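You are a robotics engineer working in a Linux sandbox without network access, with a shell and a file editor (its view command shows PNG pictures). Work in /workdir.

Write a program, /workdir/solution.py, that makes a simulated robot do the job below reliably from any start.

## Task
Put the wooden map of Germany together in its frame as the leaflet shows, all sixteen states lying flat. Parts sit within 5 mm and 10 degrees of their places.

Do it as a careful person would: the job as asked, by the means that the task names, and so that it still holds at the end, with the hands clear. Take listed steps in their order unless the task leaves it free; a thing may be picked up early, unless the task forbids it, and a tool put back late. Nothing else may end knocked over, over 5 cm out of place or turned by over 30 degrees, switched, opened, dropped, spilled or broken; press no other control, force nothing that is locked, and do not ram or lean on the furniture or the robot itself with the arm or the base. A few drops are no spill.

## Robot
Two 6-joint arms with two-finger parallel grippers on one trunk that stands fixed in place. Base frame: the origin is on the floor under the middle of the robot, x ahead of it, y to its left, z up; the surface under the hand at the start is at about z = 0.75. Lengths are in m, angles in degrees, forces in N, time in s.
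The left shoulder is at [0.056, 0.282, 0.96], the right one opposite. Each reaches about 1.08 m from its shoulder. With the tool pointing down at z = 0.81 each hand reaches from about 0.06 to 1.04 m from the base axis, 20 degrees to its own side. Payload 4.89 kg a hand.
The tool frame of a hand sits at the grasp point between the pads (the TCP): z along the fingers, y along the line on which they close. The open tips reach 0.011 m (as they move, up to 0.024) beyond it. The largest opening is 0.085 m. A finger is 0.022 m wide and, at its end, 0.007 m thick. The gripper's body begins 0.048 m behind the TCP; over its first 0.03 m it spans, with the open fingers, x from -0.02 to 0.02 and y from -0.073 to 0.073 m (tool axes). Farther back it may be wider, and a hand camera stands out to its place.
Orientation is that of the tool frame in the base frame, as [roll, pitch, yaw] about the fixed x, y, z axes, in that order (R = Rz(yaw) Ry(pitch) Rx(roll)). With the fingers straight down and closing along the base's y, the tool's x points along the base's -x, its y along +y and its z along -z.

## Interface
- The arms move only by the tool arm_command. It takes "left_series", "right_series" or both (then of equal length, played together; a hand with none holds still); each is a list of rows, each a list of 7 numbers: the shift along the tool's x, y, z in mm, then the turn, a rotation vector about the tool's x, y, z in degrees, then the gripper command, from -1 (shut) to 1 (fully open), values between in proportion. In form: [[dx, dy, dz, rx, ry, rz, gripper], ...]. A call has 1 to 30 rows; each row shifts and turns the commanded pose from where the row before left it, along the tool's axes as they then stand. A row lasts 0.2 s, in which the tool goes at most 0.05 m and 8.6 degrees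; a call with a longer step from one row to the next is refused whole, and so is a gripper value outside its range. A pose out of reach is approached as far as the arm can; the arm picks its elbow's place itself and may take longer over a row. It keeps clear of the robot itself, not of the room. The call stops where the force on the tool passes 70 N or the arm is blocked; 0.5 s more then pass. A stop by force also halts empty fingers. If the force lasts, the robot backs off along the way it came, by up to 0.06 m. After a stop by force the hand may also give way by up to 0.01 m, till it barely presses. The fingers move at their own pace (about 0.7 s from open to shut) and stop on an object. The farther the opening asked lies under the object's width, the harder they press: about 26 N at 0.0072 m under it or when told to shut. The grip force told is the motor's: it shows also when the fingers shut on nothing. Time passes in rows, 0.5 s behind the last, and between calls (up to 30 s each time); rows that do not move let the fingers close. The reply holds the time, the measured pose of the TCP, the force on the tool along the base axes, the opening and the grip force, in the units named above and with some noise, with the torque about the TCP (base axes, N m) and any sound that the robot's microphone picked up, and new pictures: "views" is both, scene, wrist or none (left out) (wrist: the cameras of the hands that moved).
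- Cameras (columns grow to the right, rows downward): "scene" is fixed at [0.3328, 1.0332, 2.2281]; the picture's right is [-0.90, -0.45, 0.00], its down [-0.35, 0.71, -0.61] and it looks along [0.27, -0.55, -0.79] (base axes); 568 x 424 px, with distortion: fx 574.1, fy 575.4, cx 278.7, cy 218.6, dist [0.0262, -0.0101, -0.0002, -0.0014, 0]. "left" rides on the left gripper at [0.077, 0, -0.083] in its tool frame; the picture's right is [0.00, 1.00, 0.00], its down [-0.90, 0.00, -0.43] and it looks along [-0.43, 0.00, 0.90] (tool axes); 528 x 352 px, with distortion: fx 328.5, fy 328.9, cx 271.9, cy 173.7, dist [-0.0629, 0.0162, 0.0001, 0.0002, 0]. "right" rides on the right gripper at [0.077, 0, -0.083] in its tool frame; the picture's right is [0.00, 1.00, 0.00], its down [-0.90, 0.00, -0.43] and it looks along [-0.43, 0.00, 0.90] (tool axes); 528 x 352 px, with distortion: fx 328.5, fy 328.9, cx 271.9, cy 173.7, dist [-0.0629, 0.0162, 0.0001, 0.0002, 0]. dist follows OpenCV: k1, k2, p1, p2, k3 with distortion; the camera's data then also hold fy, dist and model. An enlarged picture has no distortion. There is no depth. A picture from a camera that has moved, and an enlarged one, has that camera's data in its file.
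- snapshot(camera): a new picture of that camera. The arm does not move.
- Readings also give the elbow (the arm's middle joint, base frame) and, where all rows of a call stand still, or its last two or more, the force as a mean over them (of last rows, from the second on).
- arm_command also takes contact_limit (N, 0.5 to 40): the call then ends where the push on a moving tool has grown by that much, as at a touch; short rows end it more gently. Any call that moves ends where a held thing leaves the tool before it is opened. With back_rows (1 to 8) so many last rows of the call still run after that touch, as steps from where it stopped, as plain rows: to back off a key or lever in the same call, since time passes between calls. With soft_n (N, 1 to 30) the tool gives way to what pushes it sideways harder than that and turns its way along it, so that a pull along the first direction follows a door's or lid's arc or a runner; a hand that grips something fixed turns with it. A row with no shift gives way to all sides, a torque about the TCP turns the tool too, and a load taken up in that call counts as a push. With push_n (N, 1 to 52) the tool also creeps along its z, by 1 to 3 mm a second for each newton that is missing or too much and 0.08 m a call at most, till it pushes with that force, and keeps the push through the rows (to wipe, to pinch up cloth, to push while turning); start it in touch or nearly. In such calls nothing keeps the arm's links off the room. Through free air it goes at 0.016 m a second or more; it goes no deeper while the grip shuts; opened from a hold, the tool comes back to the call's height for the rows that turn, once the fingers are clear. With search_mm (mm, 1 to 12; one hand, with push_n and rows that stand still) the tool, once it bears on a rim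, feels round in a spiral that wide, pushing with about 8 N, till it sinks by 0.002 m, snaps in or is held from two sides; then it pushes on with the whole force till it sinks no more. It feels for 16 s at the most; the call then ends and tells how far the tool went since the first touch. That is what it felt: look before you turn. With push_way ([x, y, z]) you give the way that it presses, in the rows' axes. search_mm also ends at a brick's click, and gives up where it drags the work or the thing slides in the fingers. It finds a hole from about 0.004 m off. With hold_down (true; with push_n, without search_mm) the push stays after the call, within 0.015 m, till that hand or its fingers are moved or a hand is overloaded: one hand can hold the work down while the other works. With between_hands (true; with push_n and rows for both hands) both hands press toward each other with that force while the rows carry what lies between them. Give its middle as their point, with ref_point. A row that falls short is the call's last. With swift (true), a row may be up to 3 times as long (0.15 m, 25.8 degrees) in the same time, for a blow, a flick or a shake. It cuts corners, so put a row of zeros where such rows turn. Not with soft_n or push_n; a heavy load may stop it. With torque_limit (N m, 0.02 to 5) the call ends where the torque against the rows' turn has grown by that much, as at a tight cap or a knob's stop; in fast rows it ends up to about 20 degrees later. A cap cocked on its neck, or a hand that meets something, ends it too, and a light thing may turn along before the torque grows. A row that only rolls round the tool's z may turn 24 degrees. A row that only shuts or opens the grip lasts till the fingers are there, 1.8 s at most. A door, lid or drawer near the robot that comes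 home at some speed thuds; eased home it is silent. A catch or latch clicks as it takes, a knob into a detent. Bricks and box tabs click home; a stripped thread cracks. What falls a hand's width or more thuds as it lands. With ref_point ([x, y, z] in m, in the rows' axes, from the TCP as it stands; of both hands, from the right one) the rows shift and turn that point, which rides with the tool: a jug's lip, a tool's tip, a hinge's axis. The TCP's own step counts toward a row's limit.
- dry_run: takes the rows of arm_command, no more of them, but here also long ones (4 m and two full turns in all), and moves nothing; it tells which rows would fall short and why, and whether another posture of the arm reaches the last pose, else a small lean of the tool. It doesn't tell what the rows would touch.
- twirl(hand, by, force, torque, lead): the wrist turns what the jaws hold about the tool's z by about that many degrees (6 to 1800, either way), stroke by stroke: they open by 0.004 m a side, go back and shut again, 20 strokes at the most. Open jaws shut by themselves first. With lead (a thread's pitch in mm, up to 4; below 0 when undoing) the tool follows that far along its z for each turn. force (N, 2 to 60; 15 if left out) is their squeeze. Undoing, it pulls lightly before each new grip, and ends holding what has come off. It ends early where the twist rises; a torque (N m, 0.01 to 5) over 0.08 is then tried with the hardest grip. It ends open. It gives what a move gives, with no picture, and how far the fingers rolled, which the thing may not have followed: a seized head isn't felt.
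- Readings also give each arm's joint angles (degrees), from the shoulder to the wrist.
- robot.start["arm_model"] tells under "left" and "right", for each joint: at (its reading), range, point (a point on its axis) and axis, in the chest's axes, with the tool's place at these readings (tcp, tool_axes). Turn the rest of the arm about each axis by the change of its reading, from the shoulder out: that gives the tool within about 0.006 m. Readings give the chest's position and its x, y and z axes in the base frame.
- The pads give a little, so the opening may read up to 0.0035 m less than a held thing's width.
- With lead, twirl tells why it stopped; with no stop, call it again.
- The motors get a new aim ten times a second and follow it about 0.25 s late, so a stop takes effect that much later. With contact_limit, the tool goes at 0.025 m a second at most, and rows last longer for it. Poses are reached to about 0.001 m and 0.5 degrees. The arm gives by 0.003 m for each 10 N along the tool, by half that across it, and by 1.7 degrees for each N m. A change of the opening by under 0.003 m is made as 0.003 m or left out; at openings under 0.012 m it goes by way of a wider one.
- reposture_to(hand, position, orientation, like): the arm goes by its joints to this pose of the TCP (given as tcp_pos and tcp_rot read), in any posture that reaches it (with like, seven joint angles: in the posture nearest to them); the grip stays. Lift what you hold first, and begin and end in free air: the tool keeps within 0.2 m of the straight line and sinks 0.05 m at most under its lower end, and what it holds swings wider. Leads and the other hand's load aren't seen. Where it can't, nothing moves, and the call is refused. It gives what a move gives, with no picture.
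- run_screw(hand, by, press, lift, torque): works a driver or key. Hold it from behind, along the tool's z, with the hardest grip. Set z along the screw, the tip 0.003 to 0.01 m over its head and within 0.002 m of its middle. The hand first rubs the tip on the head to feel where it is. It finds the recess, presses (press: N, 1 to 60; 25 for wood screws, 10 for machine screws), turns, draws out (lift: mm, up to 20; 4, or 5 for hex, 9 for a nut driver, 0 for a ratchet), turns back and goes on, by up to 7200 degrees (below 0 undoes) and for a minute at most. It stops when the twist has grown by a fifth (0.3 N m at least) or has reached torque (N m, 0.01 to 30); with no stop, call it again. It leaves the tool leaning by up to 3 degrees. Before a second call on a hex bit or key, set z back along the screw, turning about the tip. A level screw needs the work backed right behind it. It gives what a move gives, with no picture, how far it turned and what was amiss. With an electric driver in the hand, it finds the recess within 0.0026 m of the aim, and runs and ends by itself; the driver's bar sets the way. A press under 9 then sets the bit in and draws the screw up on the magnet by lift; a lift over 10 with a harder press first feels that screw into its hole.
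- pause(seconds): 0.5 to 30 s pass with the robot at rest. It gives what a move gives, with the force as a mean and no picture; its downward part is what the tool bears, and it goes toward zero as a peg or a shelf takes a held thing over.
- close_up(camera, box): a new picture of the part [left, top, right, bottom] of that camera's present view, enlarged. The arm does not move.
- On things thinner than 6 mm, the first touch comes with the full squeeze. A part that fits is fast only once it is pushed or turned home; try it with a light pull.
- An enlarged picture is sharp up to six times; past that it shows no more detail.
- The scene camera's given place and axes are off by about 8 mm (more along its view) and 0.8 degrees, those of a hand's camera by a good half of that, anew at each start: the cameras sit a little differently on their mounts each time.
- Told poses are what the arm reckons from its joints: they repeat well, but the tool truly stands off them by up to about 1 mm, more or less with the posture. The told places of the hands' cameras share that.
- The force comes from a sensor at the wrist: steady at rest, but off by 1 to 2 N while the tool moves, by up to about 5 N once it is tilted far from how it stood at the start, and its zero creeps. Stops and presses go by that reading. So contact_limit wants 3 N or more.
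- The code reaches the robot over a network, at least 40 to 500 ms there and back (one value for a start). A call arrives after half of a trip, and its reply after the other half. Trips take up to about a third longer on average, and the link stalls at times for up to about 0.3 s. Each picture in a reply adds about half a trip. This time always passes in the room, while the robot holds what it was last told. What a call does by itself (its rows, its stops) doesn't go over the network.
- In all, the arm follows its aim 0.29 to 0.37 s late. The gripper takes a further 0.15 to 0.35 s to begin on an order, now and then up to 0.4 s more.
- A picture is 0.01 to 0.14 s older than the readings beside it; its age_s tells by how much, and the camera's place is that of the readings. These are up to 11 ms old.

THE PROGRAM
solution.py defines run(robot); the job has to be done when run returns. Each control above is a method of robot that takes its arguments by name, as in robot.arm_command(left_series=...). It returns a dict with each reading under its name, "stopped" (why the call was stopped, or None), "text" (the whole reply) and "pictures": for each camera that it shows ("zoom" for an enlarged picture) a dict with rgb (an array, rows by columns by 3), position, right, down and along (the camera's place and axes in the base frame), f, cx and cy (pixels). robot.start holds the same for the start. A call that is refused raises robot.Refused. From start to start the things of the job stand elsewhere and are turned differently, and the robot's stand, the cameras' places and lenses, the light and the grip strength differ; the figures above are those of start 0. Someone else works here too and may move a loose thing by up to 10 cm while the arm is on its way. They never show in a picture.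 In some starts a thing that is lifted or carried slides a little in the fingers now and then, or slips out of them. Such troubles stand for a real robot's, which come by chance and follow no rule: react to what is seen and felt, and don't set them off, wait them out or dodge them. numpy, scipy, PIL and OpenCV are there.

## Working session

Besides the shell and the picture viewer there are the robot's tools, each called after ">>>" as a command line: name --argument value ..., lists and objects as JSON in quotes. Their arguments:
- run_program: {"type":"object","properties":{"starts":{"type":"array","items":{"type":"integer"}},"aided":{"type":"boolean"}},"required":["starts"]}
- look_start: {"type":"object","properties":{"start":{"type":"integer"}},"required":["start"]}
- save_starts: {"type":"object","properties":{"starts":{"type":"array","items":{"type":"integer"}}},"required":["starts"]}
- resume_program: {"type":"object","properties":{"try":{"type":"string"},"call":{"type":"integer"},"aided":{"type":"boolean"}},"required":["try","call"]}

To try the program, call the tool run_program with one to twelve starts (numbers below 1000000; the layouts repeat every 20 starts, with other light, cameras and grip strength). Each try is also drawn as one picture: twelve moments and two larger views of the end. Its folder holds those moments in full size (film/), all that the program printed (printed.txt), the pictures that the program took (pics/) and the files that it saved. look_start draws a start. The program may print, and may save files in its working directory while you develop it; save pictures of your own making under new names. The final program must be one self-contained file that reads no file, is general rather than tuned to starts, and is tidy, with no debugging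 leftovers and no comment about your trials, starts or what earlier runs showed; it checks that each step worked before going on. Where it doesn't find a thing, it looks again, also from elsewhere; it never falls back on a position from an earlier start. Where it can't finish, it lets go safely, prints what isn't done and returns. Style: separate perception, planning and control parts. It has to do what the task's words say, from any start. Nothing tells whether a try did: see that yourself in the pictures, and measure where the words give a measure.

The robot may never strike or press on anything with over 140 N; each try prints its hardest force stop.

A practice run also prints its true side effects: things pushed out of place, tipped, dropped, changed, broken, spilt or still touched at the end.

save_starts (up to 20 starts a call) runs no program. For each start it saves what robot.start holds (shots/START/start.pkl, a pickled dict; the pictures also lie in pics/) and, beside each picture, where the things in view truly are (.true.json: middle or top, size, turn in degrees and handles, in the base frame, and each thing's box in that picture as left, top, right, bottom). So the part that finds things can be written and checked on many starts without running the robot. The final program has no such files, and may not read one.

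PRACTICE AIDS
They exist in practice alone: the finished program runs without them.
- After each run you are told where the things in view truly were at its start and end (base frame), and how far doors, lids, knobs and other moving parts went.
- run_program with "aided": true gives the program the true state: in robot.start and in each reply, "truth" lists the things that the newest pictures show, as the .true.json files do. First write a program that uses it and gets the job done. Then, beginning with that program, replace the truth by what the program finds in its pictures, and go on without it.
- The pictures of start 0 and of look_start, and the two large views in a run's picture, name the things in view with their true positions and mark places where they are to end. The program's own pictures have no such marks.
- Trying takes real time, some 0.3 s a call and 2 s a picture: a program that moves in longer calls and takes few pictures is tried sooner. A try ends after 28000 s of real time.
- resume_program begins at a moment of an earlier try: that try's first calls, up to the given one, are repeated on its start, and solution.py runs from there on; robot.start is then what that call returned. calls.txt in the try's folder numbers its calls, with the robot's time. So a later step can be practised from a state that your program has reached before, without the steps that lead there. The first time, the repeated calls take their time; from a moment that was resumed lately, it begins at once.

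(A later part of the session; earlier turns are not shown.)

```bash
cd /workdir && sed -n 175,322p parts/1_model.py | cut -c1-170
```

```text
    "Mecklenburg": ("5-15 75-72 70-71", (57.0, 109.7), (155, 126, 50)),
    "Brandenburg": ("15-19 83-76 72-75", (86.2, 29.7), (138, 52, 49)),
    "Saxony": ("19-25 125-127 85-84 80-83", (68.2, -3.3), (39, 86, 86)),
    "Bavaria": ("25-36 132-128 116-119 122-125", (23.5, -78.7), (90, 122, 155)),
    "Baden-Wuerttemberg": ("36-42 114-113 115-116 128-132", (-33.9, -91.1), (170, 157, 134)),
    "Rhineland-Palatinate": ("42-43 134-133 46-49 109-106 110-114", (-82.5, -38.1), (102, 70, 54)),
    "Saarland": ("43-46 133-134", (-87.4, -68.1), (86, 83, 84)),
    "North Rhine-Westphalia": ("49-55 103-96 104-109", (-69.9, 19.6), (152, 86, 48)),
    "Lower Saxony": ("55-65 69 135 70 72 76 93-90 94-103", (-12.0, 55.5), (49, 83, 51)),
    "Saxony-Anhalt": ("76-80 84-93", (30.9, 27.7), (89, 66, 108)),
    "Thuringia": ("90-85 127-122 119-121 94", (8.6, -8.7), (146, 95, 105)),
    "Hesse": ("96-94 121-115 113-110 106-104", (-32.8, -11.5), (160, 136, 104)),
}
# The city states are round pegs: the corner at the middle of each one's hole, and its colour.
CITIES = {
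    "Berlin": (137, (165, 163, 163)),
    "Bremen": (136, (36, 33, 32)),
    "Hamburg": (135, (100, 38, 35)),
}
FRAME_COLOUR = (150, 110, 75)
KNOB_COLOUR = (155, 128, 98)

# The leaflet's steps after the frame: the north, the south, the cities.
LEAFLET_STEPS = (
    ("North Rhine-Westphalia", "Saxony-Anhalt", "Brandenburg", "Lower Saxony", "Mecklenburg",
     "Schleswig-Holstein"),
    ("Bavaria", "Baden-Wuerttemberg", "Saarland", "Rhineland-Palatinate", "Hesse", "Thuringia", "Saxony"),
    ("Berlin", "Bremen", "Hamburg"),
)

LINE, BRINK, FOOT, KNOB = range(4)  # an engraved line; a wall's upper edge; its lower edge; a knob's top


@dataclass
class Shape:
    """What a camera can see of a rigid thing, in the thing's own coordinates."""
    name: str
    outline: np.ndarray   # of its top face, clockwise
    holes: list
    top: float            # height of the top face
    colour: np.ndarray
    points: np.ndarray    # dots on its edges
    outward: np.ndarray   # for each dot, the way off the face
    kind: np.ndarray
    wall: np.ndarray      # for each dot, the way to the other edge of its wall, along z
    home: np.ndarray = None   # a part's place in map coordinates
    is_peg: bool = False

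    @property
    def radius(self):
        return norm(self.outline, axis=1).max()

    @property
    def is_small(self):
        return self.radius < SMALL_RADIUS


def lowest_of(shape, pose):
    return transform(pose, at_height(shape.outline, 0))[:, 2].min()


def edge_arrays(groups):
    """Joins groups (points, normals, z, kind, wall) into the last four arrays of a Shape."""
    return (np.vstack([at_height(points, z) for points, _, z, _, _ in groups]),
            np.vstack([at_height(normals, 0) for _, normals, _, _, _ in groups]),
            np.concatenate([np.full(len(points), kind) for points, _, _, kind, _ in groups]),
            np.concatenate([np.full(len(points), wall, float) for points, _, _, _, wall in groups]))


def border_of(state):
    corners = []
    for span in STATES[state][0].split():
        first, _, last = span.partition("-")
        first, last = int(first), int(last or first)
        corners += range(first, last + 1) if last >= first else range(first, last - 1, -1)
    return corners


def city_holes():
    return [circle(HOLE_RADIUS, 12, CORNERS[corner]) for corner, _ in CITIES.values()]


def round_edge(radius, count):
    return circle(radius, count), circle(1.0, count)


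def state_shape(name, with_knob=False, with_foot=False):
    """A state's plate: the upper edge of its wall, and if asked for, the top of its knob or the lower edge."""
    _, knob, colour = STATES[name]
    outline = grown(CORNERS[border_of(name)], -HALF_GAP) - knob
    holes = [hole - knob for hole in city_holes() if depth_in(outline, hole - knob).max() > 0]
    is_small = norm(outline, axis=1).max() < SMALL_RADIUS
    spacing = 0.7 if is_small else 1.3
    points, normals = dotted(sides_of(outline), spacing)
    for hole in holes:
        kept = depth_in(hole, points) < -1
        hole_points, hole_normals = dotted(sides_of(hole[::-1]), spacing)
        cut = depth_in(outline, hole_points) > 1
        points = np.vstack([points[kept], hole_points[cut]])
        normals = np.vstack([normals[kept], hole_normals[cut]])
    groups = [(points, normals, PLATE_THICKNESS, BRINK, -PLATE_THICKNESS)]
    if with_foot:
        groups.append((points, normals, 0.2, FOOT, PLATE_THICKNESS))
    if is_small or with_knob:
        groups.append((*round_edge(KNOB_RADIUS - 0.1, 48), PART_HEIGHT - 1.8, KNOB, -15))
    return Shape(name, outline, holes, PLATE_THICKNESS, np.array(colour, float), *edge_arrays(groups),
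                 home=flat_pose(*knob, -RECESS_DEPTH))


def peg_shape(name):
    corner, colour = CITIES[name]
    edges = edge_arrays([(*round_edge(PEG_RADIUS, 72), PLATE_THICKNESS, BRINK, -PLATE_THICKNESS),
                         (*round_edge(PEG_RADIUS, 72), 0.55, FOOT, PLATE_THICKNESS),
                         (*round_edge(KNOB_RADIUS - 0.05, 64), PART_HEIGHT - 0.95, KNOB, -15)])
    return Shape(name, circle(PEG_RADIUS, 24), [], PLATE_THICKNESS, np.array(colour, float), *edges,
                 home=flat_pose(*CORNERS[corner], -RECESS_DEPTH), is_peg=True)


def frame_shape():
    width, length, height = FRAME_SIZE
    outline = np.array([(-1, 1), (1, 1), (1, -1), (-1, -1)]) * (width / 2, length / 2)
    recess = grown(CORNERS[:OUTER_CORNERS], HALF_GAP)
    sides = {side for state in STATES for side in sides_of(border_of(state))}
    shared = [(CORNERS[a], CORNERS[b]) for a, b in sorted(sides) if a < b and (b, a) in sides]
    lines, normals = dotted(shared, 2.0, margin=1.5)
    kept = depth_in(recess, lines) > 6
    for hole in city_holes():
        kept &= depth_in(hole, lines) < -1.5
    rings = dotted([side for hole in city_holes() for side in sides_of(hole)], 2.0)
    line_height = 0.2 - RECESS_DEPTH
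    edges = edge_arrays([(lines[kept], normals[kept], line_height, LINE, 0),
                         (*rings, line_height, LINE, 0),
                         (*dotted(sides_of(recess[::-1]), 1.6), 0, BRINK, -RECESS_DEPTH),
                         (*dotted(sides_of(outline), 3.0, margin=3), 0, BRINK, -height)])
    return Shape("frame", outline, [recess], 0.0, np.array(FRAME_COLOUR, float), *edges)


FRAME = frame_shape()
PARTS = {name: state_shape(name) if name in STATES else peg_shape(name)
         for step in LEAFLET_STEPS for name in step}
WITH_KNOB = {**PARTS, **{name: state_shape(name, with_knob=True) for name in STATES}}
WITH_FOOT = {**PARTS, **{name: state_shape(name, with_foot=True) for name in STATES}}

# The gripper in its tool frame, with the fingers nearly shut.
FINGER_TIP = 24.7
FINGER_HALF_WIDTH = 11.0
FINGER_THICKNESS = 7.0
POINTING_DOWN = pose_of(turn=(0, 180, 0))
```

```bash
cd /workdir && cat parts/3_planning.py parts/4_control.py
```

```text
# ======================================================================================================
# Planning
# ======================================================================================================

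CARRY_HEIGHT = 46.0      # of a carried part's underside over the table: clear of the knobs of the others
LOOK_HEIGHT = 48.0       # of the hand over its grasp, while it looks at the part
TIP_CLEARANCE = 3.0      # between the fingertips and the plate
APPROACH_OPENING = 26.0
RELEASE_OPENING = 21.0
HEADINGS = range(-180, 180, 10)
TILTS = (0, -6, 6, -12, 12, -18, 18, -24, 24)
STEEP_TILTS = (-30, 30, -36, 36, -42, 42)    # only to fetch what lies far off


def downward(heading, tilt=0.0):
    """A tool that points down. At heading 0 its camera is on the robot's side; a tilt lifts the camera."""
    return flat_pose(yaw=heading) @ POINTING_DOWN @ pose_of(turn=(0, tilt, 0))


def heading_of(tool):
    return np.degrees(np.arctan2(-tool[0, 1], tool[1, 1]))


class Reach:
    """Which tool poses an arm can take, from the robot's own model of it."""
    SPARE = 12.0         # the arm is never stretched closer than this to its full length
    TWIST = 168.0        # nor the last joint turned farther than this

    def __init__(self, start, side):
        model = start["arm_model"][side]
        chest = pose_of(np.array(start["chest position"]) * 1000)
        chest[:3, :3] = np.array(start["chest axes"]).T
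        points = transform(chest, np.array(model["point"]) * 1000)
        tcp = transform(chest, np.array(model["tcp"]) * 1000)
        axes = np.array(model["axis"]) @ chest[:3, :3].T
        self.base = points[0]
        self.length = sum(norm(np.cross(points[b] - points[a], axes[1])) for a, b in ((1, 3), (3, 4)))
        self.wrist_link = norm(np.cross(points[5] - tcp, axes[6]))
        self.hand = norm(np.cross(points[5] - tcp, axes[5]))
        self.sideways = (tcp - self.base) @ axes[1]

    def posture(self, tool):
        """The arm's unused length, and the bearing in which it points."""
        wrist = tool[:3, 3] - self.hand * tool[:3, 2] - self.base
        bearing = np.arctan2(wrist[1], wrist[0]) - np.arcsin(np.clip(self.sideways / norm(wrist[:2]), -1, 1))
        across = np.array([-np.sin(bearing), np.cos(bearing), 0])
        outward = np.cross(tool[:3, 2], across)
        span = norm(np.cross(wrist - self.wrist_link * outward / norm(outward), across))
        return self.length - span, np.degrees(bearing)

    def heading(self, tool):
        """The tool's heading, counted the way round that the last joint can turn."""
        bearing = self.posture(tool)[1]
        return bearing + wrap(heading_of(tool) - bearing)

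    def strain(self, tool):
        """A cost that grows toward the arm's limits; infinite beyond them."""
        spare, bearing = self.posture(tool)
        twist = abs(wrap(heading_of(tool) - bearing))
        if spare < self.SPARE or twist > self.TWIST:
            return np.inf
        return (max(0.0, 45 - spare) / 15) ** 2 + (twist / 130) ** 4

    def within(self, tool):
        """The pose, drawn toward the arm's base as far as needed to be in reach."""
        inward = np.r_[(self.base - tool[:3, 3])[:2], 0]
        for _ in range(20):
            missing = self.SPARE - self.posture(tool)[0]
            if missing <= 0:
                break
            tool = shifted(tool, (missing + 0.5) * inward / norm(inward))
        return tool

    def line(self, start, goal):
        """Poses from one to another: straight, but for staying in reach and in the last joint's range."""
        first, last = self.heading(start), self.heading(goal)
        upright = flat_pose(yaw=-first) @ start
        leaning = step_of(inv(upright) @ flat_pose(yaw=-last) @ goal)[3:]
        shift = goal[:3, 3] - start[:3, 3]
        count = int(max(norm(shift) / 40, (abs(last - first) + norm(leaning)) / 8)) + 1
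        poses = []
        for share in np.arange(1, count) / count:
            pose = flat_pose(yaw=first + share * (last - first)) @ upright @ pose_of(turn=share * leaning)
            pose[:3, 3] = start[:3, 3] + share * shift
            poses.append(self.within(pose))
        return [*poses, goal]


def route(reach, start, goal, frame=None):
    """Poses from start to goal that climb first, sink last, and stay in front of the leaflet."""
    height = max(start[2, 3], goal[2, 3])
    ends = [reach.within(raised(pose, height - pose[2, 3])) for pose in (start, goal)]
    corners = [start, ends[0]]
    if frame is not None and norm((goal - start)[:2, 3]) > 100:
        for end in ends:
            behind = transform(inv(frame), end[:3, 3])[1] - (FRAME_SIZE[1] / 2 - 25)
            corners.append(shifted(end, -max(behind, 0) * frame[:3, 1]))
    corners += [ends[1], goal]
    poses, last = [], start
    for index, corner in enumerate(corners[1:], start=2):
        if index == len(corners) or np.abs(step_of(inv(last) @ corner)).max() > 4:
            poses += reach.line(last, corner)
            last = corner
    return poses


def viewpoint(reach, camera_in_tool, target, distance, heading=0.0, tilt=0.0):
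    """A tool pose from which the camera looks at a point, or as near to that as the arm reaches."""
    tool = downward(heading, tilt)
    return reach.within(shifted(tool, target - transform(tool @ camera_in_tool, (0, 0, distance))))


def grasp_of(heading, tilt):
    """The tool's pose in a part's coordinates, with the pads on the knob."""
    overlap, tool = 5.0, downward(heading, tilt)
    height = (PLATE_THICKNESS + TIP_CLEARANCE + overlap * np.cos(np.radians(tilt))
              + FINGER_HALF_WIDTH * abs(np.sin(np.radians(tilt))))
    return flat_pose(z=height) @ tool @ pose_of((0, 0, overlap - FINGER_TIP))


def crowding(tool, knobs, opening):
    """A cost for fingers that come close to the knobs of other parts; infinite where they would touch."""
    if len(knobs) == 0:
        return 0.0
    extent = (FINGER_HALF_WIDTH, opening / 2 + FINGER_THICKNESS + 3)
    beside = np.abs(transform(inv(tool), knobs)[:, :2]) - extent
    clearance = norm(np.maximum(beside, 0), axis=1).min() - KNOB_RADIUS
    return np.inf if clearance < 1 else (max(0.0, 7 - clearance) / 3) ** 2


def overhang(tool, camera_in_tool, frame):
    """A cost for a camera that sticks out to the back of the table, where tall things stand."""
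    hand, camera = transform(inv(frame), [tool[:3, 3], (tool @ camera_in_tool)[:3, 3]])[:, 1]
    beyond = camera - max(FRAME_SIZE[1] / 2, hand - 25)
    return np.inf if beyond > 25 else (max(0.0, beyond + 15) / 25) ** 2


def askew(tool, camera_in_tool):
    """A cost for a tool that follows a tilted knob: one finger is lower than the other, or the camera low."""
    roll = np.degrees(np.arcsin(tool[2, 1]))
    camera_height = (tool @ camera_in_tool - tool)[2, 3]
    return np.inf if camera_height < 0 else (roll / 4) ** 2 + (max(0.0, 40 - camera_height) / 10) ** 2


def hidden_share(view, shape, grasp):
    """How much of a held part's outline the hand's camera would not see."""
    pixels = view.project(transform(view.tool @ inv(grasp), shape.points[shape.kind == BRINK]))
    return 1 - view.shows(pixels, view.fingers, margin=4).mean()


@dataclass
class Transfer:
    """A way for one hand to bring a part from where it lies to a place."""
    cost: float
    grasp: np.ndarray
    place: np.ndarray


def plan_transfer(reach, view, shape, lying, places, tilts, knobs, frame, tried_headings):
    """The best grasp that serves both where the part lies and at one of the places, or None."""
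    camera_in_tool = inv(view.tool) @ view.pose

    def cost_at(tool, opening):
        return (max(reach.strain(tool), reach.strain(raised(tool, LOOK_HEIGHT)))
                + crowding(tool, knobs, opening) + overhang(tool, camera_in_tool, frame))

    best = None
    for tilt, heading in product(tilts, HEADINGS):
        grasp = grasp_of(heading, tilt)
        cost = (tilt / 10) ** 2 + 4 * hidden_share(view, shape, grasp)
        if best and cost >= best.cost:
            continue
        taking = lying @ grasp
        cost += cost_at(taking, APPROACH_OPENING) + askew(taking, camera_in_tool)
        cost += sum(2 * np.exp(-(wrap(heading_of(taking) - tried) / 35) ** 2) for tried in tried_headings)
        for place in places:
            if cost < (best.cost if best else np.inf):
                total = cost + cost_at(place @ grasp, RELEASE_OPENING)
                if total < (best.cost if best else np.inf):
                    best = Transfer(total, grasp, place)
    return best


def fitting_place(shape, seated, yaw=0.0):
    """The part's place in the map that leaves the widest gaps to the rim and to its neighbours as they lie."""
    home = shape.home @ flat_pose(yaw=yaw)
    on_outline = shape.kind == BRINK
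    points = transform(home, shape.points[on_outline])
    outward = shape.outward[on_outline] @ home[:3, :3].T
    narrowing = np.zeros(len(points))
    for name, pose in seated.items():
        other = PARTS[name]
        if not other.is_peg:
            facing = depth_in(other.outline + other.home[:2, 3], (points + 2.5 * outward)[:, :2]) > 0
            moved = transform(pose @ inv(other.home), points) - points
            narrowing[facing] = -(moved * outward).sum(axis=1)[facing]
    turning = 0 if shape.is_peg else np.cross(points - home[:3, 3], outward)[:, 2] / shape.radius
    slopes = np.c_[outward[:, :2], turning + np.zeros(len(points))]

    def tightness(step):
        return np.logaddexp.reduce((narrowing + slopes @ step) / 0.12) * 0.12 + 0.1 * step @ step

    x, y, turn = minimize(tightness, np.zeros(3)).x
    return shifted(home @ flat_pose(yaw=np.degrees(turn / shape.radius)), (x, y, 0))


def stopovers(shape, clearings, towards, count=24):
    """Poses, nearest to a point first, at which a part lies wholly within flat areas that are known to be free.

    Each clearing is a shape and the pose at which there is room for it.
    """
    areas = [(transform(pose, at_height(other.outline, 0))[:, :2], pose[2, 3]) for other, pose in clearings]
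    spots = [shifted(pose, (x, y, 0)) for _, pose in clearings for x, y in product((-20, 0, 20), repeat=2)]
    spots.sort(key=lambda spot: norm((spot[:3, 3] - towards)[:2]))
    rim = at_height(grown(shape.outline, 3), 0)
    found = []
    for spot, yaw in product(spots, range(0, 360, 30)):
        pose = flat_pose(*spot[:3, 3], yaw)
        corners = transform(pose, rim)[:, :2]
        depths = [depth_in(area, corners) for area, z in areas if abs(z - pose[2, 3]) < 2]
        if np.max(depths, axis=0).min() > -1.5:
            found.append(pose)
        if len(found) == count:
            break
    return found


# ======================================================================================================
# Control
# ======================================================================================================

FULL_OPENING = 85.0
TOUCH_FORCE = 4.0
GIVE = 0.3               # of the arm, in mm for each newton


class Interrupted(Exception):
    """A move did not get where it was meant to."""


class Arm:
    """One arm with its gripper and camera."""

    def __init__(self, robot, side):
        self.robot, self.side = robot, side
        self.reach = Reach(robot.start, side)
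        self.read(robot.start)
        self.aim = self.pose           # the commanded pose, which the rows of a call start from
        self.jaws = FULL_OPENING       # the commanded opening
        self.lens = robot.start["pictures"][side]
        self.mount = inv(self.pose) @ camera_pose(self.lens)
        self.correction = np.eye(4)    # from the camera's told pose to its true one

    def read(self, reply):
        self.pose = pose_of(np.array(reply[f"{self.side}_tcp_pos"]) * 1000)
        self.pose[:3, :3] = Rotation.from_euler("xyz", reply[f"{self.side}_tcp_rot"], degrees=True).as_matrix()
        self.force = np.array(reply[f"{self.side}_force"])
        self.opening = reply[f"{self.side}_opening"] * 1000

    @property
    def camera_in_tool(self):
        return self.mount @ self.correction

    @property
    def gripping_view(self):
        """A view that tells what the camera can see past the fingers while they hold a knob."""
        return View(self.lens, self.correction, camera_pose(self.lens) @ inv(self.mount), 2 * KNOB_RADIUS)

    @property
    def holds_knob(self):
        return self.jaws == 0 and abs(self.opening - 2 * KNOB_RADIUS) < 4.5

    def command(self, steps, **options):
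        grip = 2 * self.jaws / FULL_OPENING - 1
        rows = [[*map(float, step), grip] for step in steps]
        try:
            reply = self.robot.arm_command(**{f"{self.side}_series": rows}, **options)
        except self.robot.Refused as refusal:
            raise Interrupted(f"a move was refused: {refusal}") from refusal
        self.read(reply)
        if reply["stopped"]:
            self.aim = self.pose
            raise Interrupted(reply["stopped"])

    def follow(self, poses, stride=45.0, rest=2, **options):
        """Commands the tool through the poses and lets it come to rest."""
        steps = []
        for start, goal in zip([self.aim, *poses], poses):
            whole = step_of(inv(start) @ goal)
            count = int(max(norm(whole[:3]) / stride, norm(whole[3:]) / 8.4)) + 1
            between = [stepped(start, whole * index / count) for index in range(count + 1)]
            steps += [step_of(inv(a) @ b) for a, b in zip(between, between[1:])]
        steps += [np.zeros(6)] * rest
        for first in range(0, len(steps), 30):
            self.command(steps[first:first + 30], **options)
        self.aim = poses[-1] if poses else self.aim

    def move(self, poses, stride=45.0):
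        """A move through free air, after which the reckoned aim is brought into line with the reading."""
        self.follow(poses, stride)
        if norm((self.pose - self.aim)[:3, 3]) > 2:
            self.aim = self.pose
            self.follow(poses[-1:], stride=10)
        if norm((self.pose - self.aim)[:3, 3]) > 5:
            self.aim = self.pose
            raise Interrupted("the arm fell short")
        self.aim = stepped(self.aim, 0.25 * step_of(inv(self.aim) @ self.pose))

    def travel(self, goal, frame=None):
        self.move(route(self.reach, self.aim, goal, frame))

    def rise(self, height):
        self.move([self.reach.within(raised(self.aim, height))], stride=12)

    def set_jaws(self, opening):
        if opening != self.jaws:
            self.jaws = opening
            self.follow([], rest=3)

    def align(self, goal, point):
        """Brings a point under the tool exactly over its goal. What is finer than the arm's steps is done by leaning."""
        self.follow([goal], stride=8)
        for _ in range(4):
            reached = transform(self.pose, point)
            miss = (transform(goal, point) - reached) * (1, 1, 0)
            lever = reached - self.pose[:3, 3]
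            lean = np.degrees(np.cross(lever, miss)) / (lever @ lever)
            if norm(miss) < 0.25:
                break
            if norm(miss) > 0.7:
                self.follow([shifted(self.aim, miss)])
            else:
                self.follow([self.aim @ pose_of(turn=lean @ self.aim[:3, :3])])

    def sink(self, depth, stride, force=TOUCH_FORCE):
        """Goes straight down until the tool bears on something with a force, by depth at the most."""
        start = self.aim
        try:
            self.follow([raised(start, -depth)], stride, contact_limit=force)
        except Interrupted:
            if norm((self.pose - start)[:2, 3]) < 3:
                self.aim = raised(start, (self.pose - start)[2, 3])

    def press(self, force):
        """Pushes a peg down its hole as far as the force takes it."""
        self.sink(PLATE_THICKNESS + GIVE * force + 2, stride=1.0, force=force)

    def look(self, point=None, radius=0.0):
        """The camera's whole view, or the part of it round a point."""
        height, width = self.lens["rgb"].shape[:2]
        low, size = np.zeros(2), np.array([width, height], float)
        if point is not None:
            x, y, z = transform(inv(self.pose @ self.camera_in_tool), point)
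            scale = self.lens["f"] / max(z, 30)
            middle = np.array([self.lens["cx"], self.lens["cy"]]) + scale * np.array([x, y])
            part = size * np.clip(2 * radius * scale / height, 1 / 6, 1)
            low, size = np.clip(middle - part / 2, 0, size - part), part
        reply = self.robot.close_up(camera=self.side, box=[int(edge) for edge in (*low, *(low + size))])
        return View(reply["pictures"]["zoom"], self.correction, self.pose, self.opening)
```

```bash
cd /workdir && cat parts/5_job.py; cat dev/hook.py
```

```text
# ======================================================================================================
# The job
# ======================================================================================================

HOVER_HEIGHT = 10.0      # of a part's underside over its place, for the last look
PLUGGED_HEIGHT = 5.3     # a peg lower than this sticks in its hole, and would lift its state if pulled
NUDGES = ((0, 0), (0, 0), *circle(0.6, 3))    # of the aim, for one try after another at a part's place
PRESS_FORCES = (12, 24, 38)
CREDIBLE = 0.7
FRAME_SLACK = (3, 3, 3, 0.6, 0.6, 0.6)
SEATED_SLACK = (0.3, 0.3, 0.05, 0.05, 0.05, 0.3)

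# Where the cameras are turned to in search of loose parts, in map coordinates, for the right hand.
SURVEY_SPOTS = ((290, -60), (290, 110), (470, 60), (290, 260), (470, -90), (470, 220), (120, -220))


class FrameLost(Interrupted):
    """The frame is not where it was last seen."""


class Job:
    """Knows where things are, and takes the parts into the frame one by one."""

    def __init__(self, robot):
        self.left, self.right = self.arms = Arm(robot, "left"), Arm(robot, "right")
        self.frame = None
        self.loose = {}      # the poses of the parts that have been found and are not yet in the frame
        self.seated = {}     # the poses, in map coordinates, of the parts that are
        self.vacated = []    # shapes and poses of the places that parts have been taken from

    # ---- Moving about ----

    def park(self, arm):
        outward = np.sign(arm.reach.base[1])
        spot = shifted(downward(0), arm.reach.base + (420, 60 * outward, 0))
        if norm((arm.aim - spot)[:3, 3]) > 20:
            arm.travel(spot, self.frame)

    def use(self, arm):
        self.park(self.right if arm is self.left else self.left)
        arm.set_jaws(APPROACH_OPENING)

    def nearest_arm(self, point):
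        return min(self.arms, key=lambda arm: norm(arm.reach.base - point))

    def turn_to(self, arm, target, distance, heading=0.0, tilt=0.0):
        self.use(arm)
        arm.travel(viewpoint(arm.reach, arm.camera_in_tool, target, distance, heading, tilt), self.frame)

    def look_at(self, arm, target, distance, heading=0.0, tilt=0.0):
        self.turn_to(arm, target, distance, heading, tilt)
        return arm.look()

    # ---- Finding things ----

    def seek_frame(self, arm):
        for x, y in ((690, 0), (690, 150), (690, -150), (540, 0), (820, 0)):
            frame = find_frame(self.look_at(arm, (x, y, TABLE_HEIGHT), 430, tilt=12), self.seated)
            if frame:
                self.frame = frame.pose
                return
        raise Interrupted("the frame is not to be seen")

    def calibrate_camera(self, arm):
        """Looks at the empty frame from several sides, to learn how the camera sits on the hand."""
        sightings = []
        for heading, tilt, distance in ((0, -15, 300), (70, 10, 290), (0, 20, 230), (-70, 10, 290)) * 2:
            view = self.look_at(arm, transform(self.frame, (0, -20, 0)), distance, heading, tilt)
            frame = find_frame(view)
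            if frame and sightings and norm((frame.pose - self.frame)[:2, 3]) > 25:
                sightings = []
            if frame:
                self.frame = frame.pose
                sightings.append((view.told_pose, inv(view.pose) @ frame.pose))
            else:
                self.seek_frame(arm)
            if len(sightings) == 4:
                arm.correction, self.frame = calibrate(sightings, self.frame)
                return
        raise Interrupted("the frame is not seen well enough to calibrate the cameras")

    def unclaimed(self, places, on_frame):
        """Which places are free of the parts that are known."""
        points = at_height(places, TABLE_HEIGHT)
        free = np.ones(len(places), bool)
        if not on_frame:
            free &= (np.abs(transform(inv(self.frame), points)[:, :2]) > np.array(FRAME_SIZE[:2]) / 2).any(axis=1)
        for knob in self.knobs():
            free &= norm(places - knob[:2], axis=1) > 1.7 * KNOB_RADIUS
        return free

    def knobs(self, but=None):
        poses = {**self.loose, **{name: self.frame @ pose for name, pose in self.seated.items()}}
        return np.array([transform(pose, (0, 0, PART_HEIGHT - 3)) for name, pose in poses.items() if name != but])

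    def is_possible(self, pose):
        """Whether a part can lie there. An empty place in the frame looks like its part, sunk into the floor."""
        x, y, z = transform(inv(self.frame), pose[:3, 3])
        return abs(x) > FRAME_SIZE[0] / 2 or abs(y) > FRAME_SIZE[1] / 2 or z > -RECESS_DEPTH - 3

    def recognise(self, arm, view, names, on_frame=False):
        """Notes which of the named parts lie in the view; small or doubtful ones get an enlarged look."""
        for surface in (TABLE_HEIGHT + 3, TABLE_HEIGHT + 11)[:1 + on_frame]:
            search = Search(view, surface)
            for name in sorted(set(names) - set(self.loose), key=lambda name: -PARTS[name].radius):
                shape = PARTS[name]
                for body, belief in find_part(search, shape, lambda places: self.unclaimed(places, on_frame)):
                    if belief < 0.85 or shape.is_small or on_frame:
                        body, belief = self.examine(arm, shape, body.pose, may_lean=on_frame)
                    if belief > CREDIBLE and self.is_possible(body.pose):
                        self.loose[name] = body.pose
                        break

    def examine(self, arm, shape, pose, may_lean=False):
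        """A lying part as an enlarged picture shows it, and how credible it is there."""
        view = arm.look(transform(pose, (0, 0, 10)), shape.radius + 14)
        body = locate_lying(view, shape, pose)
        belief = credibility(view, body)
        if may_lean and belief < 0.88:
            tilted = locate_tilted(view, shape.name, pose)
            if credibility(view, tilted) > max(belief + 0.08, 0.8):
                return tilted, credibility(view, tilted)
        return body, belief

    def survey(self, arm, names, spots):
        for x, y in spots:
            if all(name in self.loose for name in names):
                break
            x = -x if arm is self.left else x
            view = self.look_at(arm, transform(self.frame, (x, y, -FRAME_SIZE[2])), 290)
            self.recognise(arm, view, names)

    def seek_near(self, name, point):
        """Looks for a part round a point, from more than one side."""
        for offset, heading in (((0, 0), 0), ((60, 50), 30), ((-60, -50), -30), ((60, -50), -30), ((-60, 50), 30)):
            if name not in self.loose:
                target = np.r_[point[:2] + offset, TABLE_HEIGHT]
                arm = self.nearest_arm(target)
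                self.recognise(arm, self.look_at(arm, target, 270, heading, 8), [name], on_frame=True)

    def seek(self, name):
        """Looks for a part on the frame, then all over the table."""
        for y in (-70, 70):
            if name not in self.loose:
                target = transform(self.frame, (0, y, 0))
                arm = self.nearest_arm(target)
                self.recognise(arm, self.look_at(arm, target, 280, tilt=8), [name], on_frame=True)
        for spot, arm in product(SURVEY_SPOTS, self.arms):
            self.survey(arm, [name], [spot])

    def views_of(self, arm, shape, pose):
        """The hand's whole view, and for a small part an enlarged one as well."""
        return [arm.look()] + ([arm.look(transform(pose, (0, 0, 5)), 32)] if shape.is_small else [])

    def register(self, views, *parts):
        """Brings the poses of the frame and of the parts in it up to date; more parts may be in the views."""
        frame = Body(FRAME, self.frame, FRAME_SLACK)
        others = {name: Body(PARTS[name], pose, SEATED_SLACK, parent=frame, sunk=True)
                  for name, pose in self.seated.items()}
        bodies = [frame, *others.values()]
        fit(views, bodies, reaches=(4, 2.5, 1.5, 0.8, 0.5, 0.4), others=parts)
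        if sum(body.support * body.seen for body in bodies) < 0.5 * sum(body.seen for body in bodies):
            raise FrameLost("the frame is not where it was")
        self.frame = frame.pose
        self.seated.update({name: other.local for name, other in others.items() if other.agrees()})
        return bodies

    # ---- Checking the work ----

    def check(self, arm, name):
        """Notes a part as seated if the hand's camera shows it lying flat in its place."""
        shape = PARTS[name]
        self.seated.pop(name, None)
        views = self.views_of(arm, shape, self.frame @ shape.home)
        others = self.register(views, Body(shape, self.frame @ shape.home, np.ones(6)))
        slack = (1.5, 1.5, 1.5, 1.5, 1.5, 3) if shape.is_small else (2, 2, 2, 3, 3, 2)
        body = fit_part(views, Body(shape, self.frame @ shape.home, slack, sunk=True), span=3, others=others)
        off = inv(self.frame @ shape.home) @ body.pose
        yaw = 0.0 if shape.is_peg else yaw_of(off)
        unevenness = np.abs(transform(off, at_height(shape.outline, 0))[:, 2]).max()
        if body.agrees() and norm(off[:2, 3]) < 3.5 and abs(yaw) < 7 and unevenness < 3:
            self.loose.pop(name, None)
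            self.seated[name] = shape.home @ flat_pose(*off[:2, 3], 0, yaw)
            return
        if body.agrees(support=0.7) and self.is_possible(body.pose):
            self.loose[name] = body.pose
        raise Interrupted("it does not lie flat in its place")

    def recheck(self, name):
        """Looks closely at a part's place, from a second side if need be; tells whether the part lies there."""
        for heading in (0, 70):
            target = transform(self.frame @ PARTS[name].home, (0, 0, PLATE_THICKNESS))
            arm = self.nearest_arm(target)
            self.turn_to(arm, target, 175, heading * -np.sign(arm.reach.base[1]))
            try:
                self.check(arm, name)
                return True
            except FrameLost:
                self.seek_frame(arm)
            except Interrupted:
                pass
        return False

    def inspect(self):
        """Looks the map over, and strikes off the parts that no longer lie in their places."""
        doubtful = set(self.seated)
        for y in (-70, 70):
            target = transform(self.frame, (0, y, 0))
            arm = self.nearest_arm(target)
            try:
                bodies = self.register([self.look_at(arm, target, 230, tilt=8)])
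            except FrameLost:
                self.seek_frame(arm)
                continue
            doubtful -= {body.shape.name for body in bodies
                         if body.agrees(support=0.8, seen=len(body.shape.points) / 2) and not body.shape.is_small}
        for name in [name for name in PARTS if name in doubtful]:
            self.recheck(name)

    # ---- Handling a part ----

    def choose(self, name, tried_headings):
        """The hand and transfer for a part, and whether that goes to its place or only to a stopover."""
        shape = PARTS[name]

        def best_to(places, tilts):
            options = [(arm, plan_transfer(arm.reach, arm.gripping_view, shape, self.loose[name], places, tilts,
                                           self.knobs(but=name), self.frame, tried_headings)) for arm in self.arms]
            return min((option for option in options if option[1]), key=lambda option: option[1].cost, default=None)

        yaws = range(0, 360, 30) if shape.is_peg else [0]
        direct = best_to([self.frame @ shape.home @ flat_pose(yaw=yaw) for yaw in yaws], TILTS)
        if direct:
            return *direct, True
        clearings = [(PARTS[state], self.frame @ PARTS[state].home) for state in STATES if state not in self.seated]
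        places = stopovers(shape, clearings + self.vacated, transform(self.frame, (0, -90, 0)))
        indirect = best_to(places, TILTS + STEEP_TILTS)
        if indirect:
            return *indirect, False
        raise Interrupted("no hand can take it")

    def take(self, arm, name, grasp):
        """Closes the fingers on a part's knob; tells its pose in the tool frame."""
        self.use(arm)
        arm.travel(raised(self.loose[name] @ grasp, LOOK_HEIGHT), self.frame)
        body, belief = self.examine(arm, PARTS[name], self.loose.pop(name))
        if belief < 0.6:
            raise Interrupted("it is not where it was")
        goal = body.pose @ grasp
        arm.follow([raised(goal, 20)], stride=12, rest=0)
        arm.sink(20, stride=3)
        if (arm.pose - goal)[2, 3] > 5:
            raise Interrupted("the fingers met something")
        arm.set_jaws(0)
        if not arm.holds_knob:
            raise Interrupted("the fingers missed the knob")
        in_hand = squared(inv(arm.pose) @ body.pose)
        return shifted(in_hand, (0, -transform(in_hand, (0, 0, PINCH_HEIGHT))[1], 0))

    def carry(self, arm, shape, in_hand, place):
        height = TABLE_HEIGHT + CARRY_HEIGHT
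        arm.rise(height - lowest_of(shape, arm.pose @ in_hand))
        arm.travel(raised(place, height - lowest_of(shape, place)) @ inv(in_hand), self.frame)

    def sight(self, arm, name, in_hand):
        """Measures the held part against the frame; tells its pose in the tool frame and its place."""
        if not arm.holds_knob:
            raise Interrupted("it has slipped out")
        shape = PARTS[name]
        views = self.views_of(arm, shape, arm.pose @ in_hand)
        body = locate_held(views, name, arm.pose, in_hand)
        if not body.agrees(support=0.55):
            raise Interrupted("it is not seen in the fingers")
        self.register(views, body)
        yaw = yaw_of(inv(self.frame) @ body.pose) if shape.is_peg else 0.0
        return inv(arm.pose) @ body.pose, self.frame @ fitting_place(shape, self.seated, yaw)

    def insert(self, arm, name, in_hand):
        """Lowers the held part into its place. A peg is a tight fit, and is pressed until it is home."""
        def left_to_go():
            return (arm.pose @ in_hand - place)[2, 3]

        is_peg = PARTS[name].is_peg
        in_hand, place = self.sight(arm, name, in_hand)
        for nudge in NUDGES:
            heights = max(HOVER_HEIGHT, left_to_go() - 8), HOVER_HEIGHT
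            arm.move([raised(place, height) @ inv(in_hand) for height in heights], stride=8)
            in_hand, place = self.sight(arm, name, in_hand)
            arm.align(shifted(place, (*nudge, HOVER_HEIGHT)) @ inv(in_hand), in_hand[:3, 3])
            arm.sink(left_to_go() + 3, stride=1.0)
            for force in PRESS_FORCES:
                if is_peg and arm.holds_knob and 0.7 < left_to_go() < PLATE_THICKNESS + 1.5:
                    arm.press(force)
            if left_to_go() < (PLUGGED_HEIGHT if is_peg else 2.5):
                return
        raise Interrupted("it does not go in")

    def let_go(self, arm):
        arm.set_jaws(RELEASE_OPENING)
        arm.rise(LOOK_HEIGHT)

    def set_down(self, arm):
        """Leaves whatever the hand holds on what lies beneath it, and takes the hand clear."""
        if arm.holds_knob:
            arm.sink(arm.pose[2, 3] - TABLE_HEIGHT - FINGER_TIP, stride=2)
        if arm.jaws == 0 or arm.pose[2, 3] < TABLE_HEIGHT + FINGER_TIP + CARRY_HEIGHT:
            self.let_go(arm)

    def move_part(self, name, tried_headings):
        """One try at bringing a part to its place, or to a stopover on the way there."""
        shape, origin = PARTS[name], self.loose[name]
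        off = inv(self.frame @ shape.home) @ origin
        is_plugged = shape.is_peg and norm(off[:2, 3]) < 3 and off[2, 3] < PLUGGED_HEIGHT
        arm, transfer, direct = self.choose(name, tried_headings)
        tried_headings.append(heading_of(origin @ transfer.grasp))
        try:
            in_hand = self.take(arm, name, transfer.grasp)
            if is_plugged:
                arm.press(PRESS_FORCES[-1])
            else:
                self.vacated.append((shape, origin))
                self.carry(arm, shape, in_hand, transfer.place)
                if not direct:
                    self.set_down(arm)
                    self.loose[name] = transfer.place
                    return
                self.insert(arm, name, in_hand)
            self.let_go(arm)
            self.check(arm, name)
        except Interrupted as trouble:
            print(f"{name}: {trouble}")
            last_seen = transform(arm.pose, (0, 0, FINGER_TIP))
            if arm.holds_knob:
                with suppress(Interrupted):
                    self.carry(arm, shape, inv(transfer.grasp), origin)
            if arm.holds_knob:
                last_seen = transform(arm.pose, (0, 0, FINGER_TIP))
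            self.set_down(arm)
            if isinstance(trouble, FrameLost):
                self.seek_frame(arm)
            self.seek_near(name, last_seen)

    def put_in(self, name):
        tried_headings = []
        for _ in range(6):
            if name not in self.seated and name not in self.loose:
                self.seek(name)
            if name not in self.loose:
                return
            is_near = norm((inv(self.frame @ PARTS[name].home) @ self.loose[name])[:2, 3]) < 4
            if not (is_near and self.recheck(name)):
                self.move_part(name, tried_headings)

    def run(self):
        self.seek_frame(self.left)
        for arm in self.arms:
            self.calibrate_camera(arm)
            self.survey(arm, PARTS, SURVEY_SPOTS[:2])
        for spot, arm in product(SURVEY_SPOTS[2:], (self.right, self.left)):
            self.survey(arm, PARTS, [spot])
        for _ in range(3):
            for step in LEAFLET_STEPS:
                for name in step * 2:
                    with self.attempt(name):
                        self.put_in(name)
            with self.attempt("The map"):
                self.inspect()
            if len(self.seated) == len(PARTS):
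                break

    @contextmanager
    def attempt(self, subject):
        """Lets the job go on, with empty hands, after a step that could not be finished."""
        try:
            yield
        except Interrupted as trouble:
            print(f"{subject}: {trouble}")
            for arm in self.arms:
                with suppress(Interrupted):
                    self.set_down(arm)


def run(robot):
    job = Job(robot)
    with job.attempt("Stopped"):
        job.run()
    for arm in job.arms:
        with job.attempt("Parking"):
            job.park(arm)
    missing = [name for name in PARTS if name not in job.seated]
    print(f"Not in the frame: {', '.join(missing)}" if missing else "All sixteen states lie in the frame.")


# ---- development logging ----
import pickle as _pk, time as _tm
_LOG = []
_OUT = open("dev.txt", "w")
def _p(*a):
    print(*a, file=_OUT, flush=True)
def _r(x, n=2):
    return np.round(x, n).tolist()
_T = [0.0, ""]
_read = Arm.read
def _read2(self, reply):
    _read(self, reply); _T[0] = reply["time"]; _T[1] = reply["text"] if "text" in reply else ""
Arm.read = _read2
_vinit = View.__init__
_VIEWS = []
_look = Arm.look
def _look2(self, point=None, radius=0.0):
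    box = {}
    def init(v, picture, correction, tool, opening):
        _vinit(v, picture, correction, tool, opening)
        v.index = len(_VIEWS)
        pic = {k: x for k, x in picture.items() if k != "rgb"}
        pic["png"] = cv2.imencode(".png", picture["rgb"])[1]
        _VIEWS.append((pic, correction, tool, opening))
    View.__init__ = init
    try:
        return _look(self, point, radius)
    finally:
        View.__init__ = _vinit
Arm.look = _look2
_JOB = [None]
def _note(ctx, views, bodies, extra=None):
    job = _JOB[0]
    _LOG.append(dict(ctx=ctx, t=_T[0], views=[v.index for v in views], extra=extra, frame=job.frame, seated=dict(job.seated), loose=dict(job.loose),
                     bodies=[dict(name=b.shape.name, supposed=b.supposed, before=b.supposed, local=b.local, pose=b.pose, slack=b.slack, child=b.parent is not None,
                                  held=b.held, sunk=b.sunk, seen=b.seen, support=b.support, swell=b.swell) for b in bodies]))
    return f"  [{len(_LOG)-1}] {ctx} v{views[0].index}"
def _wrapf(name, show):
    inner = globals()[name]
    def outer(*a, **k):
        r = inner(*a, **k); _p(show(a, k, r)); return r
    globals()[name] = outer
def _b(b):
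    return f" {b.shape.name[:10]} sup {b.support:.2f}/{b.seen}"
def _off(b):
    return f" off {_r(step_of(inv(_JOB[0].frame @ b.shape.home) @ b.pose), 1)}"
_wrapf("locate_lying", lambda a, k, b: _note("lying", [a[0]], [b], a[2]) + _b(b) + f" cred {credibility(a[0], b):.2f} at {_r(b.pose[:3, 3], 1)} {yaw_of(b.pose):.1f} lean {lean_of(b.pose):.1f} moved {_r((b.pose - a[2])[:3, 3], 1)}")
_wrapf("locate_tilted", lambda a, k, b: _note("tilted", [a[0]], [b], a[2]) + _b(b) + f" cred {credibility(a[0], b):.2f} at {_r(b.pose[:3, 3], 1)} {yaw_of(b.pose):.1f} lean {lean_of(b.pose):.1f}")
def _held(a, k, b):
    new = inv(a[2]) @ b.pose
    return _note("held", a[0], [b], (a[2], a[3])) + _b(b) + f" slid {_r((new - a[3])[:3, 3])} {_r(step_of(new @ inv(a[3]))[3:], 1)}" + _off(b)
_wrapf("locate_held", _held)
_fit_part = fit_part
def fit_part(views, body, span=0.0, others=()):
    r = _fit_part(views, body, span, others)
    if body.sunk:
        _p(_note("check", views, [*others, body]) + _b(body) + _off(body))
    return r
def _wrap(cls, name, show=None):
    if not hasattr(cls, name): return
    inner = getattr(cls, name)
    def outer(self, *a, **k):
        if cls is Job: _JOB[0] = self
        before = self.frame if cls is Job else self.pose
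        try:
            result = inner(self, *a, **k)
        except Interrupted as e:
            "changed by as much" in str(e) or _p(f"  !! {name}: {str(e)[:150]} t={_T[0]}" + (f" at {_r(self.pose[:3, 3], 0)} op {self.opening:.1f}" if cls is Arm else "")); raise
        if show: _p(show(self, a, result, before))
        return result
    setattr(cls, name, outer)
_wrap(Job, "register", lambda s, a, r, b: "   " + _note("register", a[0], r) + f" frame {r[0].support:.2f}/{r[0].seen} {_r(step_of(inv(b) @ s.frame), 1)} nb " + " ".join(f"{o.support:.1f}" for o in r[1:] if o.seen > 25))
_wrap(Job, "calibrate_camera", lambda s, a, r, b: f"calib {a[0].side} {_r(step_of(a[0].correction))} frame {_r(step_of(s.frame))}")
_wrap(Job, "recognise", lambda s, a, r, b: f"recognise {a[0].side} v{a[1].index} missing {[n[:8] for n in a[2] if n not in s.loose]} t={_T[0]}")
_wrap(Job, "choose", lambda s, a, r, b: f"== {a[0]} {r[0].side} cost {r[1].cost:.1f} tilt {np.degrees(np.arcsin(r[1].grasp[2, 0])):.0f} heading {heading_of(s.loose[a[0]] @ r[1].grasp):.0f}->{heading_of(r[1].place @ r[1].grasp):.0f} direct {r[2]} t={_T[0]} cpu={_tm.process_time():.0f}")
for _n in ("take", "carry", "sight", "insert", "check", "seek_frame"): _wrap(Job, _n)
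_wrap(Arm, "follow"); _wrap(Arm, "move")
_wrap(Job, "inspect", lambda s, a, r, b: f"inspected t={_T[0]}")
_wrap(Arm, "align", lambda s, a, r, b: f"      align miss {_r(transform(s.pose, a[1]) - transform(a[0], a[1]))} rot {_r(step_of(s.pose @ inv(a[0]))[3:], 1)} aim {_r((s.aim - s.pose)[:3, 3], 1)}")
_wrap(Arm, "sink", lambda s, a, r, b: f"      sink {a[0]:.1f} went {_r((s.pose - b)[:3, 3])} left {a[0] + (s.pose - b)[2, 3]:.1f} F {_r(s.force, 1)} op {s.opening:.1f}")
_run = run
def run(robot):
    began = _tm.time()
    try:
        _run(robot)
    finally:
        _pk.dump((_VIEWS, _LOG), open("log.pkl", "wb"))
        print(f"robot time {_T[0]:.0f}, real {_tm.time() - began:.0f}, cpu {_tm.process_time():.0f}, pictures {len(_VIEWS)}")
```

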